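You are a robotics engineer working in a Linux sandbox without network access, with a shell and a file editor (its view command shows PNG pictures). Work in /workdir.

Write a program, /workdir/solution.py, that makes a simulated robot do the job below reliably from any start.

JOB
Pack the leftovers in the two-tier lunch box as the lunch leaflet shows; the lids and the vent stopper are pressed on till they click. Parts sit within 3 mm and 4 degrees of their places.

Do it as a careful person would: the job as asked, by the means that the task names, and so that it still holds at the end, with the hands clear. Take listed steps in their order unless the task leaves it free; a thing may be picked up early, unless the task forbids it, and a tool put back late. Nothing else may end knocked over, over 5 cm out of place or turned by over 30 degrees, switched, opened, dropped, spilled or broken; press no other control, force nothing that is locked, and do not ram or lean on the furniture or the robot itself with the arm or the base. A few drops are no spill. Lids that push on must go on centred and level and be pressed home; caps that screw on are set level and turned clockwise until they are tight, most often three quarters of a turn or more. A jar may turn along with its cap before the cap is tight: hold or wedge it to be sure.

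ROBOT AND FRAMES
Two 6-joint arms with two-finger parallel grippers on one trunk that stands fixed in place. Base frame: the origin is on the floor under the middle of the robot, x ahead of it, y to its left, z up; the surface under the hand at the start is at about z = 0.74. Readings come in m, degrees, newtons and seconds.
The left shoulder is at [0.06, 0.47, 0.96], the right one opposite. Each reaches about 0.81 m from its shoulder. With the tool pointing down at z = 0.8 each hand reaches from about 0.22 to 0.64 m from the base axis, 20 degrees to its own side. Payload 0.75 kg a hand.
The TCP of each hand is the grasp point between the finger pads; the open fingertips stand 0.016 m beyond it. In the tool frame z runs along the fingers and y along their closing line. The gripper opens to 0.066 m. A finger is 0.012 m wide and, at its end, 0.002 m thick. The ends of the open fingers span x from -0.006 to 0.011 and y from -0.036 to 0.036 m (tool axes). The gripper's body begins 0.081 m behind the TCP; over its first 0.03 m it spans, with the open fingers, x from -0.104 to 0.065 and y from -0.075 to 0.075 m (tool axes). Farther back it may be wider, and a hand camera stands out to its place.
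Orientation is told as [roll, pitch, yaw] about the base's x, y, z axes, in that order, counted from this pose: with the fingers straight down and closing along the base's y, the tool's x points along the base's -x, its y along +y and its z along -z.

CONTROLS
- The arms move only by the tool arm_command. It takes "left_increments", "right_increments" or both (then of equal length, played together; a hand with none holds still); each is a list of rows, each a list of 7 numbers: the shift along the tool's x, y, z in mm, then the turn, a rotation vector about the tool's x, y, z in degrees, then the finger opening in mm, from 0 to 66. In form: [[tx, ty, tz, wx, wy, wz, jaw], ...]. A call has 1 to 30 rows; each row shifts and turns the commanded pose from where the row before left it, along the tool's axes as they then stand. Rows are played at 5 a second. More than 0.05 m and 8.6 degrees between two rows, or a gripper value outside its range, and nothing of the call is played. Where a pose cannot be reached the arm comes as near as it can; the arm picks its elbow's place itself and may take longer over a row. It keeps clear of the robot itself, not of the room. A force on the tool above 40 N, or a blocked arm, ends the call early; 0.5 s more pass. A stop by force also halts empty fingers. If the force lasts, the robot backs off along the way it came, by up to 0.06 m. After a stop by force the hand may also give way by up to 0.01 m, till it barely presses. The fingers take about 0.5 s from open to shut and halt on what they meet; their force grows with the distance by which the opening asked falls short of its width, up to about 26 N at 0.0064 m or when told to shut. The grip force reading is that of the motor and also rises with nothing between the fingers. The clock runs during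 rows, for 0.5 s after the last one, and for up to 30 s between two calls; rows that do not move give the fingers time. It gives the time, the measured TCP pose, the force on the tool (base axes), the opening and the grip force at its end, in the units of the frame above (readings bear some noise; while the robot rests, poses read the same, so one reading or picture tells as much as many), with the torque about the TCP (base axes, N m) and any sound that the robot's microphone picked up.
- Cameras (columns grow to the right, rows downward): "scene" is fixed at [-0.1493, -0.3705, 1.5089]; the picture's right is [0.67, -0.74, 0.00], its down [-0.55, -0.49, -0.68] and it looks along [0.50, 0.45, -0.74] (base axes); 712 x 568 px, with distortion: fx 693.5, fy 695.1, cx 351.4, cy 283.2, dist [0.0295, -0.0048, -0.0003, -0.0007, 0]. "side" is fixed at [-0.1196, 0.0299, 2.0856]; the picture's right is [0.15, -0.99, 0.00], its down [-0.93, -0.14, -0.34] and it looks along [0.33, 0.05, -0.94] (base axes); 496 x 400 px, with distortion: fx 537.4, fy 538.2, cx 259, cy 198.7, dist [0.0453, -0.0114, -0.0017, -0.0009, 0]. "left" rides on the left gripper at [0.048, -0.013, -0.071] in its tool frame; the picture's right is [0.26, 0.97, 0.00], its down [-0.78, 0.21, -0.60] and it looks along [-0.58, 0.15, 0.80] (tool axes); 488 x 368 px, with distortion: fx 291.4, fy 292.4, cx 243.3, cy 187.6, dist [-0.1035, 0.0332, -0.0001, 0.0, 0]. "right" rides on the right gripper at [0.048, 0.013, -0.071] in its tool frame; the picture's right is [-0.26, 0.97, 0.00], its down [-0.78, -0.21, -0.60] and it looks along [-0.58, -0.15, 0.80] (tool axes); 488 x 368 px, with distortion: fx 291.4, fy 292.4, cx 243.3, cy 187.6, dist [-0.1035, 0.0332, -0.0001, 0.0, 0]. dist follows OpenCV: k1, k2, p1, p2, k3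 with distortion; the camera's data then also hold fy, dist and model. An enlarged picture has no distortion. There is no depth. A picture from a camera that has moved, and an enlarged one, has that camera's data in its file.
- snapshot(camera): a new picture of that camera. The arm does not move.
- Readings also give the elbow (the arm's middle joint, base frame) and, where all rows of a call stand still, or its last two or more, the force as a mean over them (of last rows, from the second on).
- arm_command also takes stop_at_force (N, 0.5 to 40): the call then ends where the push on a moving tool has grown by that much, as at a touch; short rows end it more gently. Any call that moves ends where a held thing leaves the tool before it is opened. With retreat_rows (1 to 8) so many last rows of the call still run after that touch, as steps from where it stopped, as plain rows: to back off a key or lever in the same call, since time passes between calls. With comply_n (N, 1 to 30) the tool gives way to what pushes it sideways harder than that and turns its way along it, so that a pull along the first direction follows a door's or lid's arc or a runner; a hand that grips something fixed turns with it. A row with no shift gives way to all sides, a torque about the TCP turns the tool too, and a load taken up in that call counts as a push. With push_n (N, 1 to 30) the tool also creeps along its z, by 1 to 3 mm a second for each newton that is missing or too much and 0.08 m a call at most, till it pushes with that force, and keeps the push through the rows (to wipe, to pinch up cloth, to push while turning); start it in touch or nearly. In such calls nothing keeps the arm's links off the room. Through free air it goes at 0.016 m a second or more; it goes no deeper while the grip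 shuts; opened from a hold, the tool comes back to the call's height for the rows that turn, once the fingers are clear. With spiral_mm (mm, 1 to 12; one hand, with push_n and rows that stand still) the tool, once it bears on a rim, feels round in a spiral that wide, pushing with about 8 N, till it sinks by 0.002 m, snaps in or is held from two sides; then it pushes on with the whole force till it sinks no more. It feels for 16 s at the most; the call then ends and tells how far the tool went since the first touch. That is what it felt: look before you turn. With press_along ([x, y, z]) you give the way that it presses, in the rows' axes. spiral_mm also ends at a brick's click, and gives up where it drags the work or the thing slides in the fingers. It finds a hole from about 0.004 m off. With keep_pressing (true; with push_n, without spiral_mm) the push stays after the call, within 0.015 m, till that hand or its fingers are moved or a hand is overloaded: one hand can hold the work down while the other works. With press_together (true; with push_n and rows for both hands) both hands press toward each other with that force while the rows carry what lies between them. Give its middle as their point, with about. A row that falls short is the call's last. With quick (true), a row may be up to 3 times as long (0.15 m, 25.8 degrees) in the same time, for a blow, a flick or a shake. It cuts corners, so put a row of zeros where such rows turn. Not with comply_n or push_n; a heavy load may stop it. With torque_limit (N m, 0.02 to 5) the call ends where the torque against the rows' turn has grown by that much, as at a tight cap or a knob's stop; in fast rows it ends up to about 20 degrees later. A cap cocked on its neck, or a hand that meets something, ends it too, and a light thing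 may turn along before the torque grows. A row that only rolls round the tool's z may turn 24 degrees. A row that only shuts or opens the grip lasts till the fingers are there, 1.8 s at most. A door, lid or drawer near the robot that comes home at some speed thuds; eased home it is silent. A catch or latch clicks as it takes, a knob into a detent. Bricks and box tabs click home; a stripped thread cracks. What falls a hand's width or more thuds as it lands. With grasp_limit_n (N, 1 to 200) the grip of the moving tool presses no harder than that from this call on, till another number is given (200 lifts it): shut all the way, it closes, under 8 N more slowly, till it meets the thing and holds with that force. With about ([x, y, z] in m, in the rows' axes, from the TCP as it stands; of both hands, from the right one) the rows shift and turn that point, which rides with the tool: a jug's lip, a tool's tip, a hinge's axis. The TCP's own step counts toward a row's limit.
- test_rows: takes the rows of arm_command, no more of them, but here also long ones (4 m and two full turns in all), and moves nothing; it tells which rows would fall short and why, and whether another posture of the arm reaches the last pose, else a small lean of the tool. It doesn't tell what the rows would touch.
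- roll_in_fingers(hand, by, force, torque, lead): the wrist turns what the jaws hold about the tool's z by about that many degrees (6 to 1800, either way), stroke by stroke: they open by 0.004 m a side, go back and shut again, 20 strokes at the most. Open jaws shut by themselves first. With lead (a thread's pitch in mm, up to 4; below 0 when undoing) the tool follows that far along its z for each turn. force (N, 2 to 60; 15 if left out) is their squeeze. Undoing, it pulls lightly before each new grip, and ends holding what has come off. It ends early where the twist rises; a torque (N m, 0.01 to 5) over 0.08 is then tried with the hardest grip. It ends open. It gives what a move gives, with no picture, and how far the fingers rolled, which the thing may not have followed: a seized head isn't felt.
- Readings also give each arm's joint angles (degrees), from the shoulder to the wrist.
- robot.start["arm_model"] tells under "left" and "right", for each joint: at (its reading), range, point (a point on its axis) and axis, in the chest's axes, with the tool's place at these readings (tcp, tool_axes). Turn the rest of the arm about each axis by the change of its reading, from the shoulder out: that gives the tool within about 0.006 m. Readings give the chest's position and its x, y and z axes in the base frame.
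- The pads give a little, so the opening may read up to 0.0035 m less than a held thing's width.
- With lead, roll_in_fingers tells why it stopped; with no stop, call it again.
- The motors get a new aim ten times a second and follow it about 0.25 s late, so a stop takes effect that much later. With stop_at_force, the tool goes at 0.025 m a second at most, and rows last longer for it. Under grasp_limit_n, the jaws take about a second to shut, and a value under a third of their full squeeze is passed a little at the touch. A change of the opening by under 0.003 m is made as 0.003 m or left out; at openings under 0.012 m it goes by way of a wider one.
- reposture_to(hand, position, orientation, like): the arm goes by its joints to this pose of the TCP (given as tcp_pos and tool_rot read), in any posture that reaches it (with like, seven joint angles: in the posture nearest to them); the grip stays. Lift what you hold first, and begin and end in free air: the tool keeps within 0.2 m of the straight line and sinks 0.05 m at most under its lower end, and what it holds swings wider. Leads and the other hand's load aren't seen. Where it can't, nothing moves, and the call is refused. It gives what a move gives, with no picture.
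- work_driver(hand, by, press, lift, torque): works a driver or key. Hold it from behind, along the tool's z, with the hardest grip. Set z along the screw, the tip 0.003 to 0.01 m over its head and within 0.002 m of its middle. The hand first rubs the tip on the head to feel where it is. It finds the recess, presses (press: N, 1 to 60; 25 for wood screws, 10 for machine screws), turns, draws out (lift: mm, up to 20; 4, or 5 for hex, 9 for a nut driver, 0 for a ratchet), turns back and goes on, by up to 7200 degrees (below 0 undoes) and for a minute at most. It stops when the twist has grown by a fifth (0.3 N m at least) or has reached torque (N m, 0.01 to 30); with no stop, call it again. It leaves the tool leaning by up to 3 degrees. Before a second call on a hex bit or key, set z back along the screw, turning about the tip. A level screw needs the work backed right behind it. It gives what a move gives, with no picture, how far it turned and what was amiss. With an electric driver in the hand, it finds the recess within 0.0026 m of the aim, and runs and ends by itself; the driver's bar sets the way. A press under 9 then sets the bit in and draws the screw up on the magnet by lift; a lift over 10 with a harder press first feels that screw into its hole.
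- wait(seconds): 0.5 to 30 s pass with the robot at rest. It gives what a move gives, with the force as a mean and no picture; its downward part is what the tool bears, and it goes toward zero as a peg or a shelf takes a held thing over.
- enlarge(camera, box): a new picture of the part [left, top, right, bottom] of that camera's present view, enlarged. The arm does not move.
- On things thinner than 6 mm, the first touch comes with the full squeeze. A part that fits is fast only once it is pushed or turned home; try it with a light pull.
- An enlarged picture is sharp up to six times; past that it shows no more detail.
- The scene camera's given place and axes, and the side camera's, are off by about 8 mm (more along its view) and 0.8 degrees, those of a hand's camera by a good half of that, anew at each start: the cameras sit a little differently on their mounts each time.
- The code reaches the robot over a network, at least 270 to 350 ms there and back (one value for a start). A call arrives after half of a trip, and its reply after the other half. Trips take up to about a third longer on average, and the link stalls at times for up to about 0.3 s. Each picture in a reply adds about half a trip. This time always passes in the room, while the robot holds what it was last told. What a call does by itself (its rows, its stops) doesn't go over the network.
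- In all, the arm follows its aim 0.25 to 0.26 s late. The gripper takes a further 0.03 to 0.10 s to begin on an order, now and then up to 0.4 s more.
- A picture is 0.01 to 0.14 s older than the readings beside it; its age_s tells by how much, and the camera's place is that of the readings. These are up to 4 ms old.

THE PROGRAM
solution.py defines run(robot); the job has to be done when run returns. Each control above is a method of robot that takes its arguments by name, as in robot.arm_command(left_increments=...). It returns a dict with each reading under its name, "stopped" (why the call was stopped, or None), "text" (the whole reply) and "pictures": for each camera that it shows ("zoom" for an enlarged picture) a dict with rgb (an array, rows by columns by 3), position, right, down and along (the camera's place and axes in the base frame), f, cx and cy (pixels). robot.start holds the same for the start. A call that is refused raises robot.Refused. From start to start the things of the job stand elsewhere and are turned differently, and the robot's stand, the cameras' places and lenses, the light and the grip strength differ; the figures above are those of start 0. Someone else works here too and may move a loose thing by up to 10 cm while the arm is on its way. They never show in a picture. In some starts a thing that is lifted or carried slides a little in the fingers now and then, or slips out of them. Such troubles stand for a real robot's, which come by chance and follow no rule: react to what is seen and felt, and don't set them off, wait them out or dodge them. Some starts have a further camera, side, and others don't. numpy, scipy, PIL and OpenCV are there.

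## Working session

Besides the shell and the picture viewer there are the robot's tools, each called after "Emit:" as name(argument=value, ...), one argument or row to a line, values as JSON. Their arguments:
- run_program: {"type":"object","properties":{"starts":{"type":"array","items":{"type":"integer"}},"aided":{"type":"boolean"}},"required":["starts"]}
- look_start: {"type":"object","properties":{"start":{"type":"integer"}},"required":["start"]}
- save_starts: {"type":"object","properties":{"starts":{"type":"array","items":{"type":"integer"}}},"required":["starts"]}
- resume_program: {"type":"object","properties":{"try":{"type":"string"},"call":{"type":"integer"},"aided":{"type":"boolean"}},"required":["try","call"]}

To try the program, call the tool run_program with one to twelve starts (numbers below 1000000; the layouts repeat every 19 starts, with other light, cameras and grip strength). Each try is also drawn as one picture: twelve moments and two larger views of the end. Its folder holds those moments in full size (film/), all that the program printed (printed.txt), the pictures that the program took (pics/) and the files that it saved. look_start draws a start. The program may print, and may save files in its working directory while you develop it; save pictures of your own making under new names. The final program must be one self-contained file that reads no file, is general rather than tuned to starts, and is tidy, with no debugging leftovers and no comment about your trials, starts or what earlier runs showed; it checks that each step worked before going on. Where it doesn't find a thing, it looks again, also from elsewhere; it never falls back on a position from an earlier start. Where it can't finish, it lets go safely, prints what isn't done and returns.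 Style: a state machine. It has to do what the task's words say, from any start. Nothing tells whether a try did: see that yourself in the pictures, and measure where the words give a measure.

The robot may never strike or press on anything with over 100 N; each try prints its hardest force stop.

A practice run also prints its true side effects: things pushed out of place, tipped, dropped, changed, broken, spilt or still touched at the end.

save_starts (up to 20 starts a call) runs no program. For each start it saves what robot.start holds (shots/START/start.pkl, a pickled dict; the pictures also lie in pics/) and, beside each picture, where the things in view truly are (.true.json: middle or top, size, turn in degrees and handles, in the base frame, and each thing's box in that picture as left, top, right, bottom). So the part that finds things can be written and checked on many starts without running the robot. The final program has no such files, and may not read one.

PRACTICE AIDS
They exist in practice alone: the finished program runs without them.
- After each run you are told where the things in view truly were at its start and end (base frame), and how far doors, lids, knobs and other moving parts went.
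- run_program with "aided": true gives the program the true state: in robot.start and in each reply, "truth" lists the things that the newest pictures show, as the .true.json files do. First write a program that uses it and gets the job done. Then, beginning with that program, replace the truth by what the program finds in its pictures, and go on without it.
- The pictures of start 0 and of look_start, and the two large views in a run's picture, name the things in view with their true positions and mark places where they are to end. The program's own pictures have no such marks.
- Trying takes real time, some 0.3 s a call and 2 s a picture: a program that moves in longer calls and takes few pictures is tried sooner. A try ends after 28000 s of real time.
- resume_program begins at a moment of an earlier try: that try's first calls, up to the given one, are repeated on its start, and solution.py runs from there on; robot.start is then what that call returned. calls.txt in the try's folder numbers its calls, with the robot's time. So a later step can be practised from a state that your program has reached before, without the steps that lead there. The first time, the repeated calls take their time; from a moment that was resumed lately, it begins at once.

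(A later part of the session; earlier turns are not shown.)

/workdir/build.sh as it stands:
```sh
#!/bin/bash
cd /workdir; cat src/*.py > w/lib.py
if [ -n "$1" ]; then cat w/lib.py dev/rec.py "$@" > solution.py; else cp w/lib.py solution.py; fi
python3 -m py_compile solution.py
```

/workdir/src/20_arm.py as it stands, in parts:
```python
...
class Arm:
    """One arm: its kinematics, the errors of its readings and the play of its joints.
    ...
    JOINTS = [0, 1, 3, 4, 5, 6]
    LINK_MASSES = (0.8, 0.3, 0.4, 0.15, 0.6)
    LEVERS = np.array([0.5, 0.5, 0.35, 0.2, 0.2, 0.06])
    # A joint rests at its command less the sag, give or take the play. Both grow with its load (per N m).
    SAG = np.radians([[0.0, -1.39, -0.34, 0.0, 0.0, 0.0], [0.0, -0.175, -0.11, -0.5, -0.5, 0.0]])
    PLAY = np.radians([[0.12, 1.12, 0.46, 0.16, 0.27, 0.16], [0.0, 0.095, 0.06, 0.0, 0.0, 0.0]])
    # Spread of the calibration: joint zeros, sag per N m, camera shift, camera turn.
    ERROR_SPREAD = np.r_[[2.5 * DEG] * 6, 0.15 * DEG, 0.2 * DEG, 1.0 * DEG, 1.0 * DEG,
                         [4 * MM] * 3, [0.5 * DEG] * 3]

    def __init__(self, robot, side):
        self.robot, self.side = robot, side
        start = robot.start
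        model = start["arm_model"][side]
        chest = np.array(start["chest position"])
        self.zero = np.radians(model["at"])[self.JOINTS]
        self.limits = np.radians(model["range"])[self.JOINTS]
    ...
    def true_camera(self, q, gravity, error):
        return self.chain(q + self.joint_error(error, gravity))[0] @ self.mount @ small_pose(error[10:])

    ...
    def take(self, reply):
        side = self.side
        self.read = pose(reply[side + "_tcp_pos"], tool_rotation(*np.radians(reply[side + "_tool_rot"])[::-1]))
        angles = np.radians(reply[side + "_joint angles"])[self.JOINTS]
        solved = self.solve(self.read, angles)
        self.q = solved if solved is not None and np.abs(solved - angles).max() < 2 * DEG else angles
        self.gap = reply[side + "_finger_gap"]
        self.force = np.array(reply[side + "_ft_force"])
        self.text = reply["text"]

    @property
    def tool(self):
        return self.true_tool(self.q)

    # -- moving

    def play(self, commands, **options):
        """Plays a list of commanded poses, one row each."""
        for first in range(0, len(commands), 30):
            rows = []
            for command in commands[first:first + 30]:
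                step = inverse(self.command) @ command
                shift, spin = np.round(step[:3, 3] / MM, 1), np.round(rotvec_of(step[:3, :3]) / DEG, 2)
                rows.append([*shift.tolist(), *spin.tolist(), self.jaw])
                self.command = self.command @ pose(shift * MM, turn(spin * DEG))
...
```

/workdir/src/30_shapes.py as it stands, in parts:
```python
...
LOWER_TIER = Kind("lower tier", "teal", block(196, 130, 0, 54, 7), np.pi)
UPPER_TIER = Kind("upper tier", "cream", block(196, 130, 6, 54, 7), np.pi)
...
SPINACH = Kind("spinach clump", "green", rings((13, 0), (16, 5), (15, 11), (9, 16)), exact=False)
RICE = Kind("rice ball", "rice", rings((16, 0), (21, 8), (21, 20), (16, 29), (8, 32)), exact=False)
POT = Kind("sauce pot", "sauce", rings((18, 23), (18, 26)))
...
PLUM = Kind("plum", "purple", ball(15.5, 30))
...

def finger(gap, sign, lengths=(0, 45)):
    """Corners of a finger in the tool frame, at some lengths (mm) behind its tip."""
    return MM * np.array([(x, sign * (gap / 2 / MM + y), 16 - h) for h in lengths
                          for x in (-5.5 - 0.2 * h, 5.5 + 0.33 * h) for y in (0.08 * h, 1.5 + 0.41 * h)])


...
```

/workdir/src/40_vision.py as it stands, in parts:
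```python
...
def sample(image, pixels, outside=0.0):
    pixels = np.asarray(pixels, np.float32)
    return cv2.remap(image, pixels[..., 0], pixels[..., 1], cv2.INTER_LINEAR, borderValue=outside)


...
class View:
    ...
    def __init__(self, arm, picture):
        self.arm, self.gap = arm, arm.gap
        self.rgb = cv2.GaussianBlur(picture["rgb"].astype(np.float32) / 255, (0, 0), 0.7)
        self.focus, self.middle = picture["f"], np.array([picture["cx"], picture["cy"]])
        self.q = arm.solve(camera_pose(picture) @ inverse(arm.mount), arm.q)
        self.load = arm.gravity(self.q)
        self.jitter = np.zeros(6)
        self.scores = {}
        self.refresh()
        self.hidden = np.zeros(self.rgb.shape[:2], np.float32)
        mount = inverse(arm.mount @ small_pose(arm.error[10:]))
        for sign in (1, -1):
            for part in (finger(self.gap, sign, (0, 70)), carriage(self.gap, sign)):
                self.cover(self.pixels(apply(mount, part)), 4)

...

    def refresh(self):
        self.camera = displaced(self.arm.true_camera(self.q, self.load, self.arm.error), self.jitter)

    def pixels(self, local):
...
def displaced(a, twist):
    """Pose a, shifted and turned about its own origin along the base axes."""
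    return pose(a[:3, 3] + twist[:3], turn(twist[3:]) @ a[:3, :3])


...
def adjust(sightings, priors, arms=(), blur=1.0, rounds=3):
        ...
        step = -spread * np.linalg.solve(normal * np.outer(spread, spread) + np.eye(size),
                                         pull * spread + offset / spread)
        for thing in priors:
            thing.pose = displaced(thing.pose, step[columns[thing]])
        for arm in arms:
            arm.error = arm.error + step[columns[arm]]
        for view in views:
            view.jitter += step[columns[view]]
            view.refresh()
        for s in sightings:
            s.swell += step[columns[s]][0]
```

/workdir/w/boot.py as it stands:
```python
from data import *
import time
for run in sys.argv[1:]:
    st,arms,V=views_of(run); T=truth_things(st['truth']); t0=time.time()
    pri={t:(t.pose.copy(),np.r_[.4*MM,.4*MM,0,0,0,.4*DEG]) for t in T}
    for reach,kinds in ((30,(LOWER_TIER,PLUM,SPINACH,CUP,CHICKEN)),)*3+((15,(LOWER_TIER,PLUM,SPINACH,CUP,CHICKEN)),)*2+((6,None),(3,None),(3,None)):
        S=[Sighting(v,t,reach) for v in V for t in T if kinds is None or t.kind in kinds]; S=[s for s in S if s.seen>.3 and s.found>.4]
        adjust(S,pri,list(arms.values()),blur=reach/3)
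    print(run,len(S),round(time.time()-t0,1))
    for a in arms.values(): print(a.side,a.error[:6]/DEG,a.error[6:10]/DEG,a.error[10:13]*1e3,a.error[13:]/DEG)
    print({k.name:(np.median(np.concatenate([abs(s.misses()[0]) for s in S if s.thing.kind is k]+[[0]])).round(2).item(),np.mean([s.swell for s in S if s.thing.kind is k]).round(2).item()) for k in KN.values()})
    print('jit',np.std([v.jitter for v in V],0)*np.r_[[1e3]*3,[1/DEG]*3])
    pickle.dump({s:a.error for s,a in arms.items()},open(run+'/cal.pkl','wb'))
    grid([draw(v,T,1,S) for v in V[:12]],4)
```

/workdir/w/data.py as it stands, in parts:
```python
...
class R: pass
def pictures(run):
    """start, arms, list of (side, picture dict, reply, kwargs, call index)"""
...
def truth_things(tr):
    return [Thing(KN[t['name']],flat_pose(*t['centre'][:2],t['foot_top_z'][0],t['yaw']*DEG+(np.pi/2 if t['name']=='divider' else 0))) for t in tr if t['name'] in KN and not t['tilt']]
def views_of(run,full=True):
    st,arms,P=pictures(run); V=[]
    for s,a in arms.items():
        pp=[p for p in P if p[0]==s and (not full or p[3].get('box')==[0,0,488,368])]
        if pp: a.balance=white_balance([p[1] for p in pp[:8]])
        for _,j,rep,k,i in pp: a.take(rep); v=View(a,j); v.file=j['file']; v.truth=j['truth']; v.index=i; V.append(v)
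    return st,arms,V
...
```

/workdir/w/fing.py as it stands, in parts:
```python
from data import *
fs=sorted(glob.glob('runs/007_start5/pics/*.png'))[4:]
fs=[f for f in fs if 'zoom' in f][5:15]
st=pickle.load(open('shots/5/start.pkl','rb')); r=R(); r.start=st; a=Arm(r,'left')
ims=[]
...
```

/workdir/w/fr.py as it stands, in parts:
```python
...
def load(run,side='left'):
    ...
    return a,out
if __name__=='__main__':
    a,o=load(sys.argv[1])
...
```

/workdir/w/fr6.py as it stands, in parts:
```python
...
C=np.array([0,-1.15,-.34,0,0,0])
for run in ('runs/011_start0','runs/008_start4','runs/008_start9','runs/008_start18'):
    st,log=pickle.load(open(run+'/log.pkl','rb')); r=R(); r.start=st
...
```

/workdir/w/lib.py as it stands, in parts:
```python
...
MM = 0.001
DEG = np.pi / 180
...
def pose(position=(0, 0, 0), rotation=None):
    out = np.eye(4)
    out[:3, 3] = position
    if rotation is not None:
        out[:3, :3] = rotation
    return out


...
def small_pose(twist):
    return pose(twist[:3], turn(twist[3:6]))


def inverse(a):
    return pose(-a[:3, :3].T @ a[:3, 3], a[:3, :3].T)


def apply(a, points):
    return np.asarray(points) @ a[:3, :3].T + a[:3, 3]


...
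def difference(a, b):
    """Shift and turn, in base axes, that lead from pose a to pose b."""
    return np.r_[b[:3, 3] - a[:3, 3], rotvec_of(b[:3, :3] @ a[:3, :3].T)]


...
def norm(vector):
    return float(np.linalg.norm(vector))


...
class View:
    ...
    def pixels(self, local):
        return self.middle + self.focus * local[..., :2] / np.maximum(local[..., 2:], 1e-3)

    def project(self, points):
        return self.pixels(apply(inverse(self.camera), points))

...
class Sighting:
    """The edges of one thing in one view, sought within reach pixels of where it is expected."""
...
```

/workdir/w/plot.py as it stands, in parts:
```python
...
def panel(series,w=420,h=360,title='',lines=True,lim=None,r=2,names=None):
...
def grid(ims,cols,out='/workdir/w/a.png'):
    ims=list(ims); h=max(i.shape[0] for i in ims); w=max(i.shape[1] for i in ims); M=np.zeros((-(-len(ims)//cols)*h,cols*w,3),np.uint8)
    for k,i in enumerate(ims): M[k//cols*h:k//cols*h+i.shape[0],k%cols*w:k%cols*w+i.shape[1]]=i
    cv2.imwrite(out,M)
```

View /workdir/w/a.png

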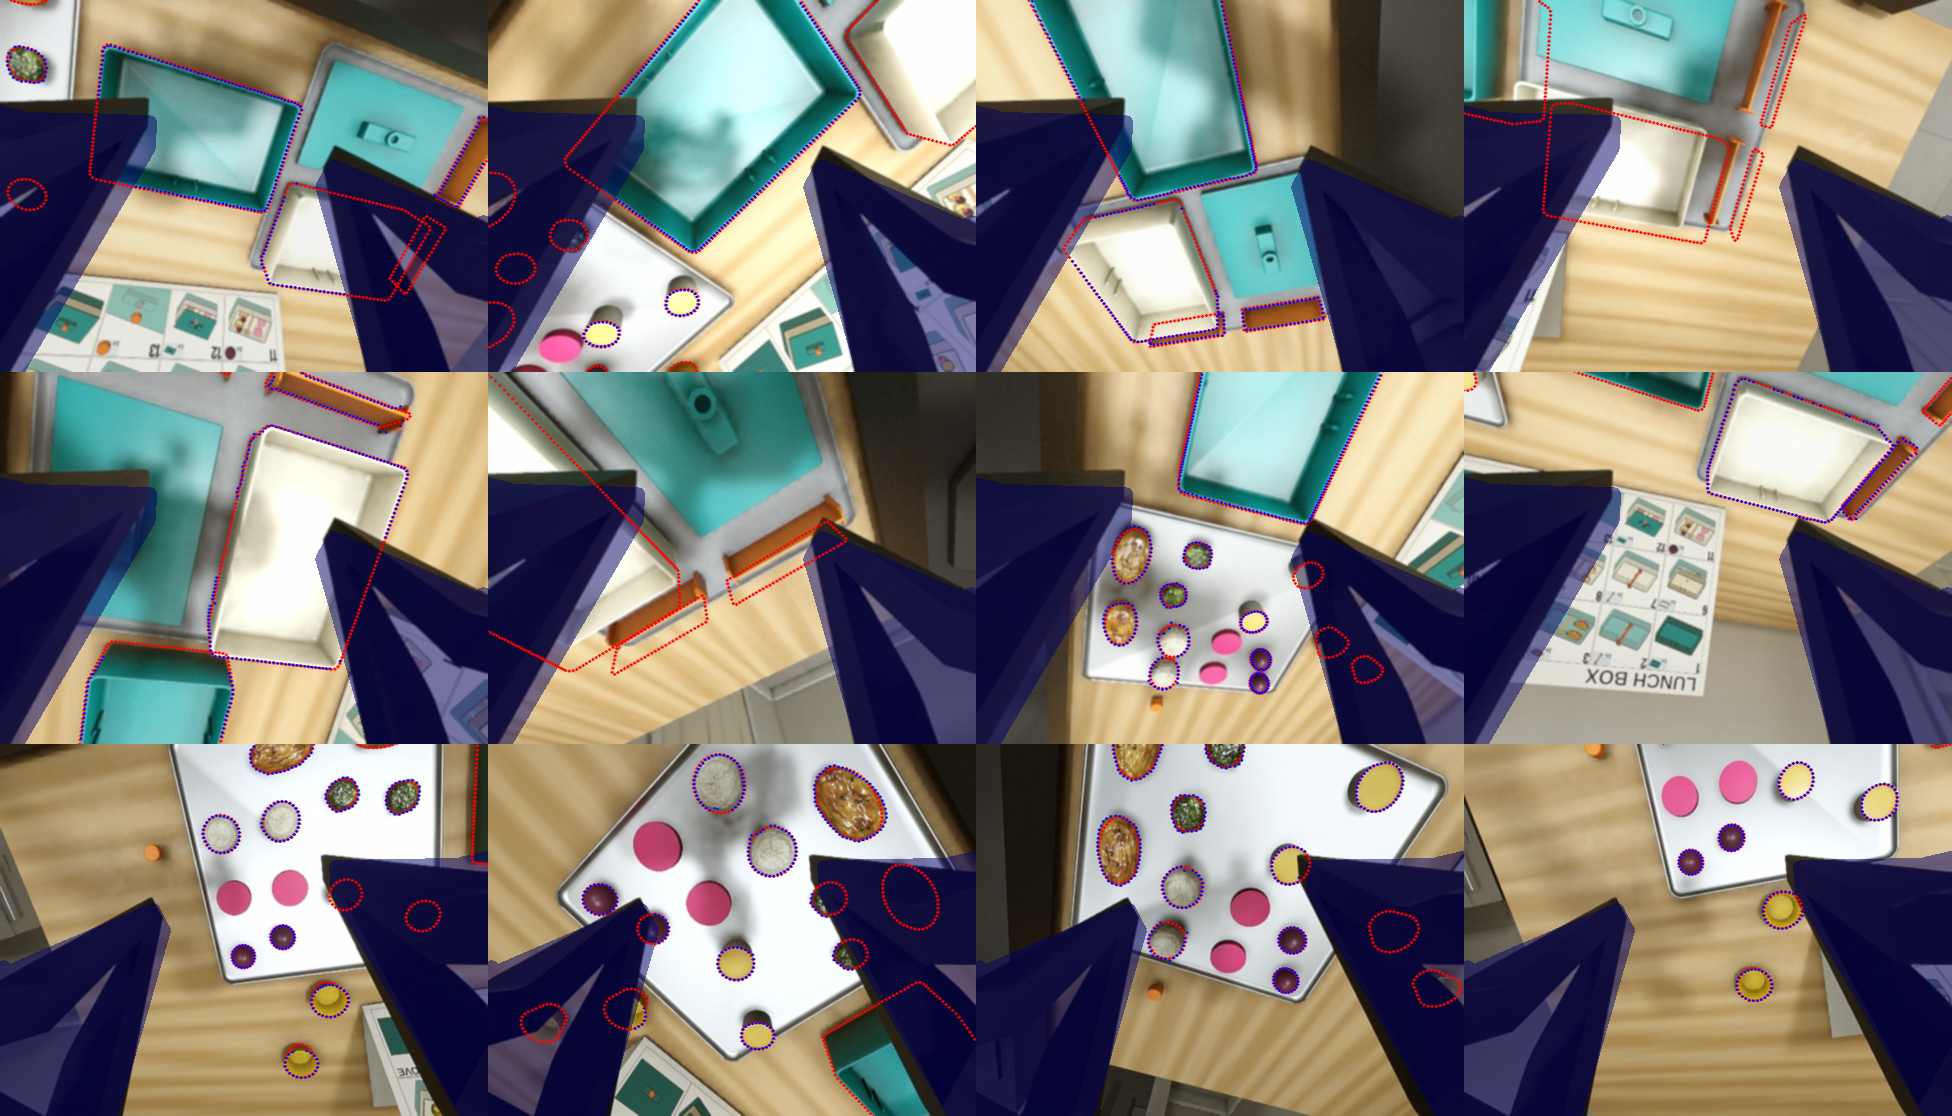

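```bash
cd /workdir
sed -i 's/\[4 \* MM\] \* 3, \[0.5 \* DEG\] \* 3\]/3 * MM, 3 * MM, 8 * MM, [0.5 * DEG] * 3]/' src/20_arm.py
python3 - <<'E'
s=open('/workdir/src/40_vision.py').read()
s=s.replace('''        self.scores = {}
        self.refresh()
''','''        self.scores, self.known = {}, (None, None)
''')
s=s.replace('''    def refresh(self):
        self.camera = displaced(self.arm.true_camera(self.q, self.load, self.arm.error), self.jitter)
''','''    @property
    def camera(self):
        key = self.arm.error.tobytes() + self.jitter.tobytes()
        if key != self.known[0]:
            self.known = key, displaced(self.arm.true_camera(self.q, self.load, self.arm.error), self.jitter)
        return self.known[1]
''').replace("            view.refresh()\n","")
open('/workdir/src/40_vision.py','w').write(s)
E
./build.sh; python3 w/boot.py runs/008_start{2,7,9,11,18,4} | grep -v "^{" | sed 's/  */ /g' | grep jit
cat > w/fing2.py <<'E'
from data import *
def edges(im,f,c,mount,gap):
    g=cv2.GaussianBlur(im.astype(np.float32).max(2),(0,0),.7); m=(g<75).astype(np.uint8)
    n,lab=cv2.connectedComponents(m); out=[]
    cs,_=cv2.findContours(m,cv2.RETR_EXTERNAL,cv2.CHAIN_APPROX_NONE); gx,gy=cv2.Sobel(g,cv2.CV_32F,1,0),cv2.Sobel(g,cv2.CV_32F,0,1)
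    P=np.vstack([k[:,0] for k in cs if len(k)>150]).astype(float); P=P[(P[:,0]>4)&(P[:,0]<483)&(P[:,1]>4)&(P[:,1]<363)]
    N=np.c_[sample(gx,P[None])[0],sample(gy,P[None])[0]]; ok=np.linalg.norm(N,axis=1)>80; P=P[ok]; N=N[ok]/np.linalg.norm(N[ok],axis=1)[:,None]
    t=np.arange(-4,5.1,.5); pr=sample(g,P[:,None]+t[:,None]*N[:,None]); w=np.gradient(pr,axis=1).clip(0)**4; s=(w*t).sum(1)/w.sum(1)
    return (P+s[:,None]*N-c)/f
def shape(p,gap,sg,H=45):
    return MM*np.array([(x,sg*(gap/2+y),16-h) for h in(0,H) for x in(p[0]+p[1]*h,p[2]+p[3]*h) for y in(p[4]+p[5]*h,p[6]+p[7]*h)])
def dist(p,M,gap,E,inside=False):
    D=[];Hh=[]
    for sg in(1,-1):
        L=apply(inverse(M),shape(p,gap,sg)); uv=L[:,:2]/L[:,2:]; h=cv2.convexHull(uv.astype(np.float32),returnPoints=False).ravel(); nx=np.roll(h,-1); e=uv[nx]-uv[h]; n=e[:,::-1]*(1,-1)/np.linalg.norm(e,axis=1)[:,None]
        d=E@n.T-(n*uv[h]).sum(1); k=d.argmax(1); D.append(d.max(1)); u=((E-uv[h][k])*e[k]).sum(1)/(e[k]**2).sum(1); Hh.append((h[k]>3)*(1-u)+(nx[k]>3)*u)
    D=np.array(D); return (D.min(0)*268,np.array(Hh)[D.argmin(0),np.arange(len(E))]) if inside else D.min(0)*268
cams=[]
for run in sorted(glob.glob('runs/008*')):
    st,arms,P=pictures(run); cal=pickle.load(open(run+'/cal.pkl','rb'))
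    for s,a in arms.items():
        pp=[p for p in P if p[0]==s]; full=[p[1] for p in pp if p[3]['box']==[0,0,488,368]]; j=full[0]; obs=[(66,edges(np.max([x['rgb'] for x in full],0),j['f'],(j['cx'],j['cy']),None,66))]
        for p in pp:
            if p[3]['box']!=[0,0,488,368]: j=p[1]; obs.append((p[2][s+'_finger_gap']*1e3,edges(j['rgb'],j['f'],(j['cx'],j['cy']),None,0)))
        cams.append((a.mount,cal[s][10:],obs,1))
fs=[f for f in sorted(glob.glob('runs/007_start5/pics/*.png'))[4:] if 'zoom' in f][5:15]; r=R(); r.start=pickle.load(open('shots/5/start.pkl','rb')); obs=[]
for f,g in zip(fs,np.repeat((66,50,35,20.1,0),2)):
    j=json.load(open(f[:-3]+'json')); obs.append((g,edges(cv2.imread(f),j['f'],(j['cx'],j['cy']),None,g)))
cams.append((Arm(r,'left').mount,np.zeros(6),obs,0))
p=np.array([-5.5,-.2,5.5,.33,0,.08,1.5,.41]); X=np.r_[p,np.concatenate([c[1] for c in cams])*1e3]
for gate in(22,8,3,2):
    sel=[]
    for i,(M,e,obs,k) in enumerate(cams):
        for g,E in obs:
            d,h=dist(X[:8],M@small_pose(X[8+6*i:14+6*i]/1e3),g,E,True); m=(abs(d)<gate)&(h<(.85 if g>30 else .5)); sel.append((i,g,E[m][::2]))
    def F(X):
        r=[dist(X[:8],cams[i][0]@small_pose(X[8+6*i:14+6*i]/1e3),g,E)*.5 for i,g,E in sel]
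        for i,(M,e,obs,k) in enumerate(cams):
            x=X[8+6*i:14+6*i]/1e3; r.append(x/np.r_[.003,.003,.008,.008,.008,.008]*.5)
            if k: d=difference(M@small_pose(e),M@small_pose(x)); r.append(d[[0,2]]/.001*.5)
        return np.concatenate(r)
    o=least_squares(F,X,loss='soft_l1',f_scale=gate/8,max_nfev=25); X=o.x; print(gate,X[:8].round(3).tolist(),np.median(abs(o.fun))*2)
for i,(M,e,obs,k) in enumerate(cams):
    x=X[8+6*i:14+6*i]/1e3; d=difference(M@small_pose(e),M@small_pose(x)); print(x[:3]*1e3,x[3:]/DEG,'vs handeye (tool axes)',d[:3]*1e3,d[3:]/DEG,[np.median(dist(X[:8],M@small_pose(x),g,E)).round(2).item() for j,g,E in sel if j==i])
E
python3 w/fing2.py | sed 's/  */ /g'
```

```text
jit [0.15 0.34 0.13 0.07 0.04 0.03]
jit [0.27 0.38 0.15 0.08 0.06 0.03]
jit [0.3 0.37 0.18 0.08 0.06 0.03]
jit [0.16 0.54 0.13 0.1 0.03 0.05]
jit [0.17 0.12 0.15 0.03 0.04 0.03]
jit [0.25 0.23 0.13 0.05 0.05 0.04]
22 [-1.891, -0.338, 9.008, 0.194, -0.414, 0.104, -0.414, 0.456] 0.9187007691180035
8 [-1.011, -0.334, 9.362, 0.198, -0.14, 0.089, -0.14, 0.447] 0.29688810716855274
3 [-1.068, -0.324, 9.251, 0.205, -0.142, 0.083, 0.037, 0.428] 0.18248300946429263
2 [-1.012, -0.325, 9.283, 0.206, -0.145, 0.083, 0.084, 0.424] 0.1717728448146416
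[0.77 0.8 2.67] [-0.3 -0.38 0.51] vs handeye (tool axes) [-0.97 0.78 0.1 ] [0.05 0.1 0.41] [-0.02, -0.21, -0.01]
[ 1.36 2.53 -10.12] [0.53 0.02 0.13] vs handeye (tool axes) [-0.43 -1.17 2.45] [-0.85 0.2 0.31] [-0.1, -0.54, 0.16]
[4.22 2.1 0.23] [-0.67 -0.3 -0.36] vs handeye (tool axes) [ 0.43 0.76 -2.14] [ 0.28 -0.03 0.04] [-0.05, -0.31, 0.06]
[ 5.33 5.89 -13.98] [-0.22 0.68 -0.13] vs handeye (tool axes) [ 0.97 -1.06 -3.39] [-0.24 0.17 -0.48] [-0.04, -0.54, 0.12]
[ 0.04 1.53 -3.66] [ 0.18 -0.28 -0.24] vs handeye (tool axes) [-0.53 1.38 1.31] [ 0.57 -0. -0.11] [-0.23, -0.06, 0.19]
[-0.32 -0.88 14.73] [-0.05 0.34 -0.25] vs handeye (tool axes) [-0.2 -0.61 1.43] [-0.33 -0.07 -0.37] [0.06, -0.38, 0.02]
[0.93 3.29 1.4 ] [-0.06 0.03 -0.03] vs handeye (tool axes) [-0.53 0.64 4.26] [0.34 0.08 0.12] [-0.14, -0.04, 0.16]
[ 0.86 1.83 -7.05] [-0.08 0.42 0.18] vs handeye (tool axes) [-0.08 -0.99 0.8 ] [-0.41 0.14 0.05] [-0.0, -0.68, 0.11]
[2.14 1.02 2.96] [ 0.09 -0.65 -0.12] vs handeye (tool axes) [ 0.61 0.72 -3.17] [ 0.4 -0.03 0.33] [0.08, -0.33, -0.03]
[-1.04 -1.55 0.78] [ 0.21 0.18 -0. ] vs handeye (tool axes) [ 0.34 -0.06 0.85] [-0.08 0.04 -0.12] [0.04, -0.61, 0.21]
[-0.26 -1.93 -5.66] [ 0.61 -0.22 -0.23] vs handeye (tool axes) [0.54 1.64 1.21] [0.42 0.01 0.05] [-0.01, -0.39, 0.03]
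[-0.11 2.14 7.95] [0.05 0.25 0.38] vs handeye (tool axes) [ 1.65 -1.71 -6.65] [-0.3 -0.08 0.14] [0.12, -0.53, 0.06]
[ 2.98 -0.07 1.82] [ 0.29 -0.63 -0.45] vs handeye (tool axes) [-0.24 3.14 1.5 ] [0.82 0.08 0.01] [-0.05, 0.11, -0.18, -0.03, -0.06, 0.02, -0.08, 0.06, -0.44, -0.47]
```

```bash
cd /workdir
python3 - <<'E'
s=open('/workdir/src/30_shapes.py').read()
s=s.replace("for x in (-5.5 - 0.2 * h, 5.5 + 0.33 * h) for y in (0.08 * h, 1.5 + 0.41 * h)])","for x in (-1.0 - 0.325 * h, 9.3 + 0.206 * h) for y in (0.083 * h - 0.15, 0.1 + 0.424 * h)])").replace("lengths=(0, 45)","lengths=(0, 38)")
open('/workdir/src/30_shapes.py','w').write(s)
E
./build.sh; cat > w/col.py <<'E'
from data import *
D={}
for run in sorted(glob.glob('runs/008*')):
    st,arms,V=views_of(run); cal=pickle.load(open(run+'/cal.pkl','rb')); T=truth_things(st['truth'])
    for s in arms: arms[s].error=cal[s]
    for v in V:
        g=1+(v.arm.balance-1)*np.clip((1-v.rgb)/.15,0,1); hsv=cv2.cvtColor(v.rgb*g,cv2.COLOR_RGB2HSV); ok=cv2.dilate(v.hidden,np.ones((25,25)))==0; allm=np.zeros(ok.shape,np.uint8)
        for t in T:
            L=apply(inverse(v.camera)@t.pose,t.kind.points)
            if L[:,2].min()<.02: continue
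            m=np.zeros(ok.shape,np.uint8); cv2.fillConvexPoly(m,cv2.convexHull(v.pixels(L).round().astype(np.int32)),1); allm|=m
            s=Sighting(v,t,3)
            if s.found<.6 and t.kind is not UPPER_TIER: continue
            e=cv2.erode(m,np.ones((5,5)))>0
            if t.kind in(UPPER_TIER,LOWER_TIER): e&=cv2.erode(m,np.ones((17,17)))==0
            x=hsv[e&ok]; D.setdefault(t.kind.name,[]).append(x[np.random.permutation(len(x))[:150]])
        ty=np.mean([t.pose[:3,3] for t in T if t.kind in(RICE,SPINACH,POT,PLUM)],0)
        for nm,P in (('tray',ty+np.random.uniform(-.1,.1,(1,600,3))*(1,1,0)),('wood',ty+(0.1,-.27,0)+np.random.uniform(-.1,.1,(1,600,3))*(1.5,.6,0))):
            px=v.project(P); k=sample((ok&(cv2.dilate(allm,np.ones((7,7)))==0)).astype(np.float32),px)[0]>.99; x=sample(hsv,px)[0][k]; pk=(x[:,0]>300)&(x[:,1]>.25); D.setdefault(nm,[]).append(x[~pk][:150]); D.setdefault('pink',[]).append(x[pk])
ims=[]
for k,v in D.items():
    x=np.vstack(v); print('%-14s'%k,*[np.percentile(x[:,i],(2,10,50,90,98)).round(0 if i==0 else 2).tolist() for i in range(3)])
ks=['wood','tray','rice ball','upper tier','sauce pot','fluted cup','chicken piece','divider','spinach clump']
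S=[np.vstack(D[k]) for k in ks]; S=[x[np.random.permutation(len(x))[:900]] for x in S]; S=[x[(x[:,0]<110)] for x in S]
grid([panel([(x[:,0],x[:,1]) for x in S],800,700,'hue-sat',False,r=1,names=ks),panel([(x[:,2],x[:,1]) for x in S],800,700,'val-sat',False,r=1)],2)
E
python3 w/col.py
```

```text
lower tier     [58.0, 166.0, 175.0, 179.0, 184.0] [0.34, 0.48, 0.86, 0.94, 0.97] [0.15, 0.22, 0.37, 0.59, 0.75]
upper tier     [38.0, 41.0, 48.0, 97.0, 174.0] [0.04, 0.09, 0.18, 0.31, 0.88] [0.26, 0.35, 0.66, 0.95, 1.0]
divider        [18.0, 20.0, 22.0, 26.0, 30.0] [0.54, 0.72, 0.84, 0.89, 0.93] [0.31, 0.37, 0.5, 0.69, 0.83]
tray           [13.0, 29.0, 185.0, 260.0, 340.0] [0.0, 0.0, 0.02, 0.05, 0.15] [0.39, 0.62, 0.86, 1.0, 1.0]
pink           [330.0, 334.0, 339.0, 347.0, 352.0] [0.3, 0.51, 0.67, 0.75, 0.82] [0.28, 0.47, 0.84, 0.98, 1.0]
wood           [34.0, 35.0, 36.0, 37.0, 42.0] [0.35, 0.41, 0.48, 0.56, 0.6] [0.5, 0.56, 0.69, 0.87, 1.0]
chicken piece  [23.0, 27.0, 33.0, 38.0, 41.0] [0.23, 0.42, 0.69, 0.82, 0.87] [0.24, 0.35, 0.57, 0.84, 0.95]
spinach clump  [56.0, 64.0, 72.0, 80.0, 86.0] [0.09, 0.17, 0.4, 0.64, 0.74] [0.09, 0.14, 0.31, 0.55, 0.71]
rice ball      [35.0, 39.0, 43.0, 49.0, 62.0] [0.02, 0.09, 0.15, 0.3, 0.44] [0.22, 0.38, 0.68, 0.92, 0.99]
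sauce pot      [43.0, 44.0, 47.0, 58.0, 60.0] [0.25, 0.34, 0.55, 0.65, 0.7] [0.55, 0.69, 0.91, 0.99, 1.0]
fluted cup     [33.0, 42.0, 46.0, 48.0, 52.0] [0.63, 0.71, 0.85, 0.93, 0.96] [0.12, 0.38, 0.65, 0.83, 0.99]
plum           [6.0, 334.0, 345.0, 352.0, 357.0] [0.24, 0.38, 0.57, 0.65, 0.69] [0.09, 0.15, 0.26, 0.42, 0.58]
```

View /workdir/w/a.png

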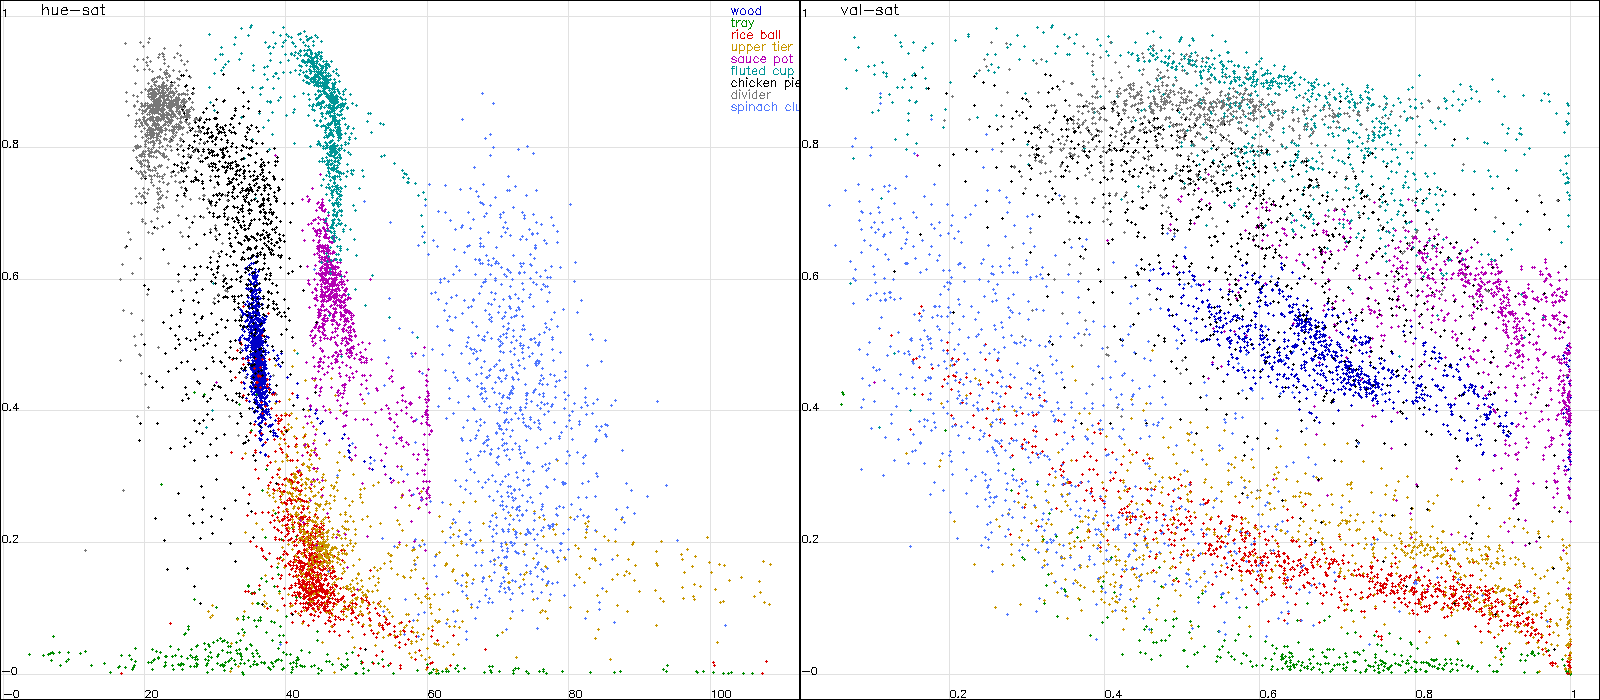

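```bash
cd /workdir && cat > w/mos.py <<'E'
from data import *
def mosaic(V,z,x0,x1,y0,y1,res,mode='med'):
    X,Y=np.meshgrid(np.arange(x1,x0,-res),np.arange(y1,y0,-res),indexing='ij'); P=np.stack([X,Y,X*0+z],-1); L=[];W=[]
    for v in V:
        px=v.project(P); ok=(sample(cv2.dilate(v.hidden,np.ones((15,15))),px,1.)<.1)&(apply(inverse(v.camera),P)[...,2]>.03); d=v.camera[:3,3]-P
        L.append(sample(v.rgb,px)); W.append(ok*d[...,2]/np.linalg.norm(d,axis=-1)**1.3)
    k=np.argmax(W,0); im=np.take_along_axis(np.array(L),k[None,...,None],0)[0]*(np.max(W,0)>0)[...,None]; im=(im[...,::-1]**.8*255).astype(np.uint8).copy()
    st=.05 if res>.0006 else .01
    for x in np.arange(np.ceil(x0/st),x1/st)*st:
        r=int((x1-x)/res); im[r,::4]=(0,0,255); cv2.putText(im,'%.2f'%x,(0,r),0,.35,(0,0,255))
    for y in np.arange(np.ceil(y0/st),y1/st)*st:
        c=min(int((y1-y)/res),im.shape[1]-1); im[::4,c]=(0,0,255); cv2.putText(im,'%.2f'%y,(c,10),0,.35,(0,0,255))
    return im
def loadcal(run):
    st,arms,V=views_of(run); cal=pickle.load(open(run+'/cal.pkl','rb'))
    for s in arms: arms[s].error=cal[s]
    return st,arms,V
if __name__=='__main__':
    grid([mosaic(loadcal(r)[2],.742,.12,.78,-.42,.66,.0012) for r in ('runs/008_start7','runs/008_start4','runs/008_start18','runs/008_start2')],2)
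E
python3 w/mos.py
```

```text
(no output)
```

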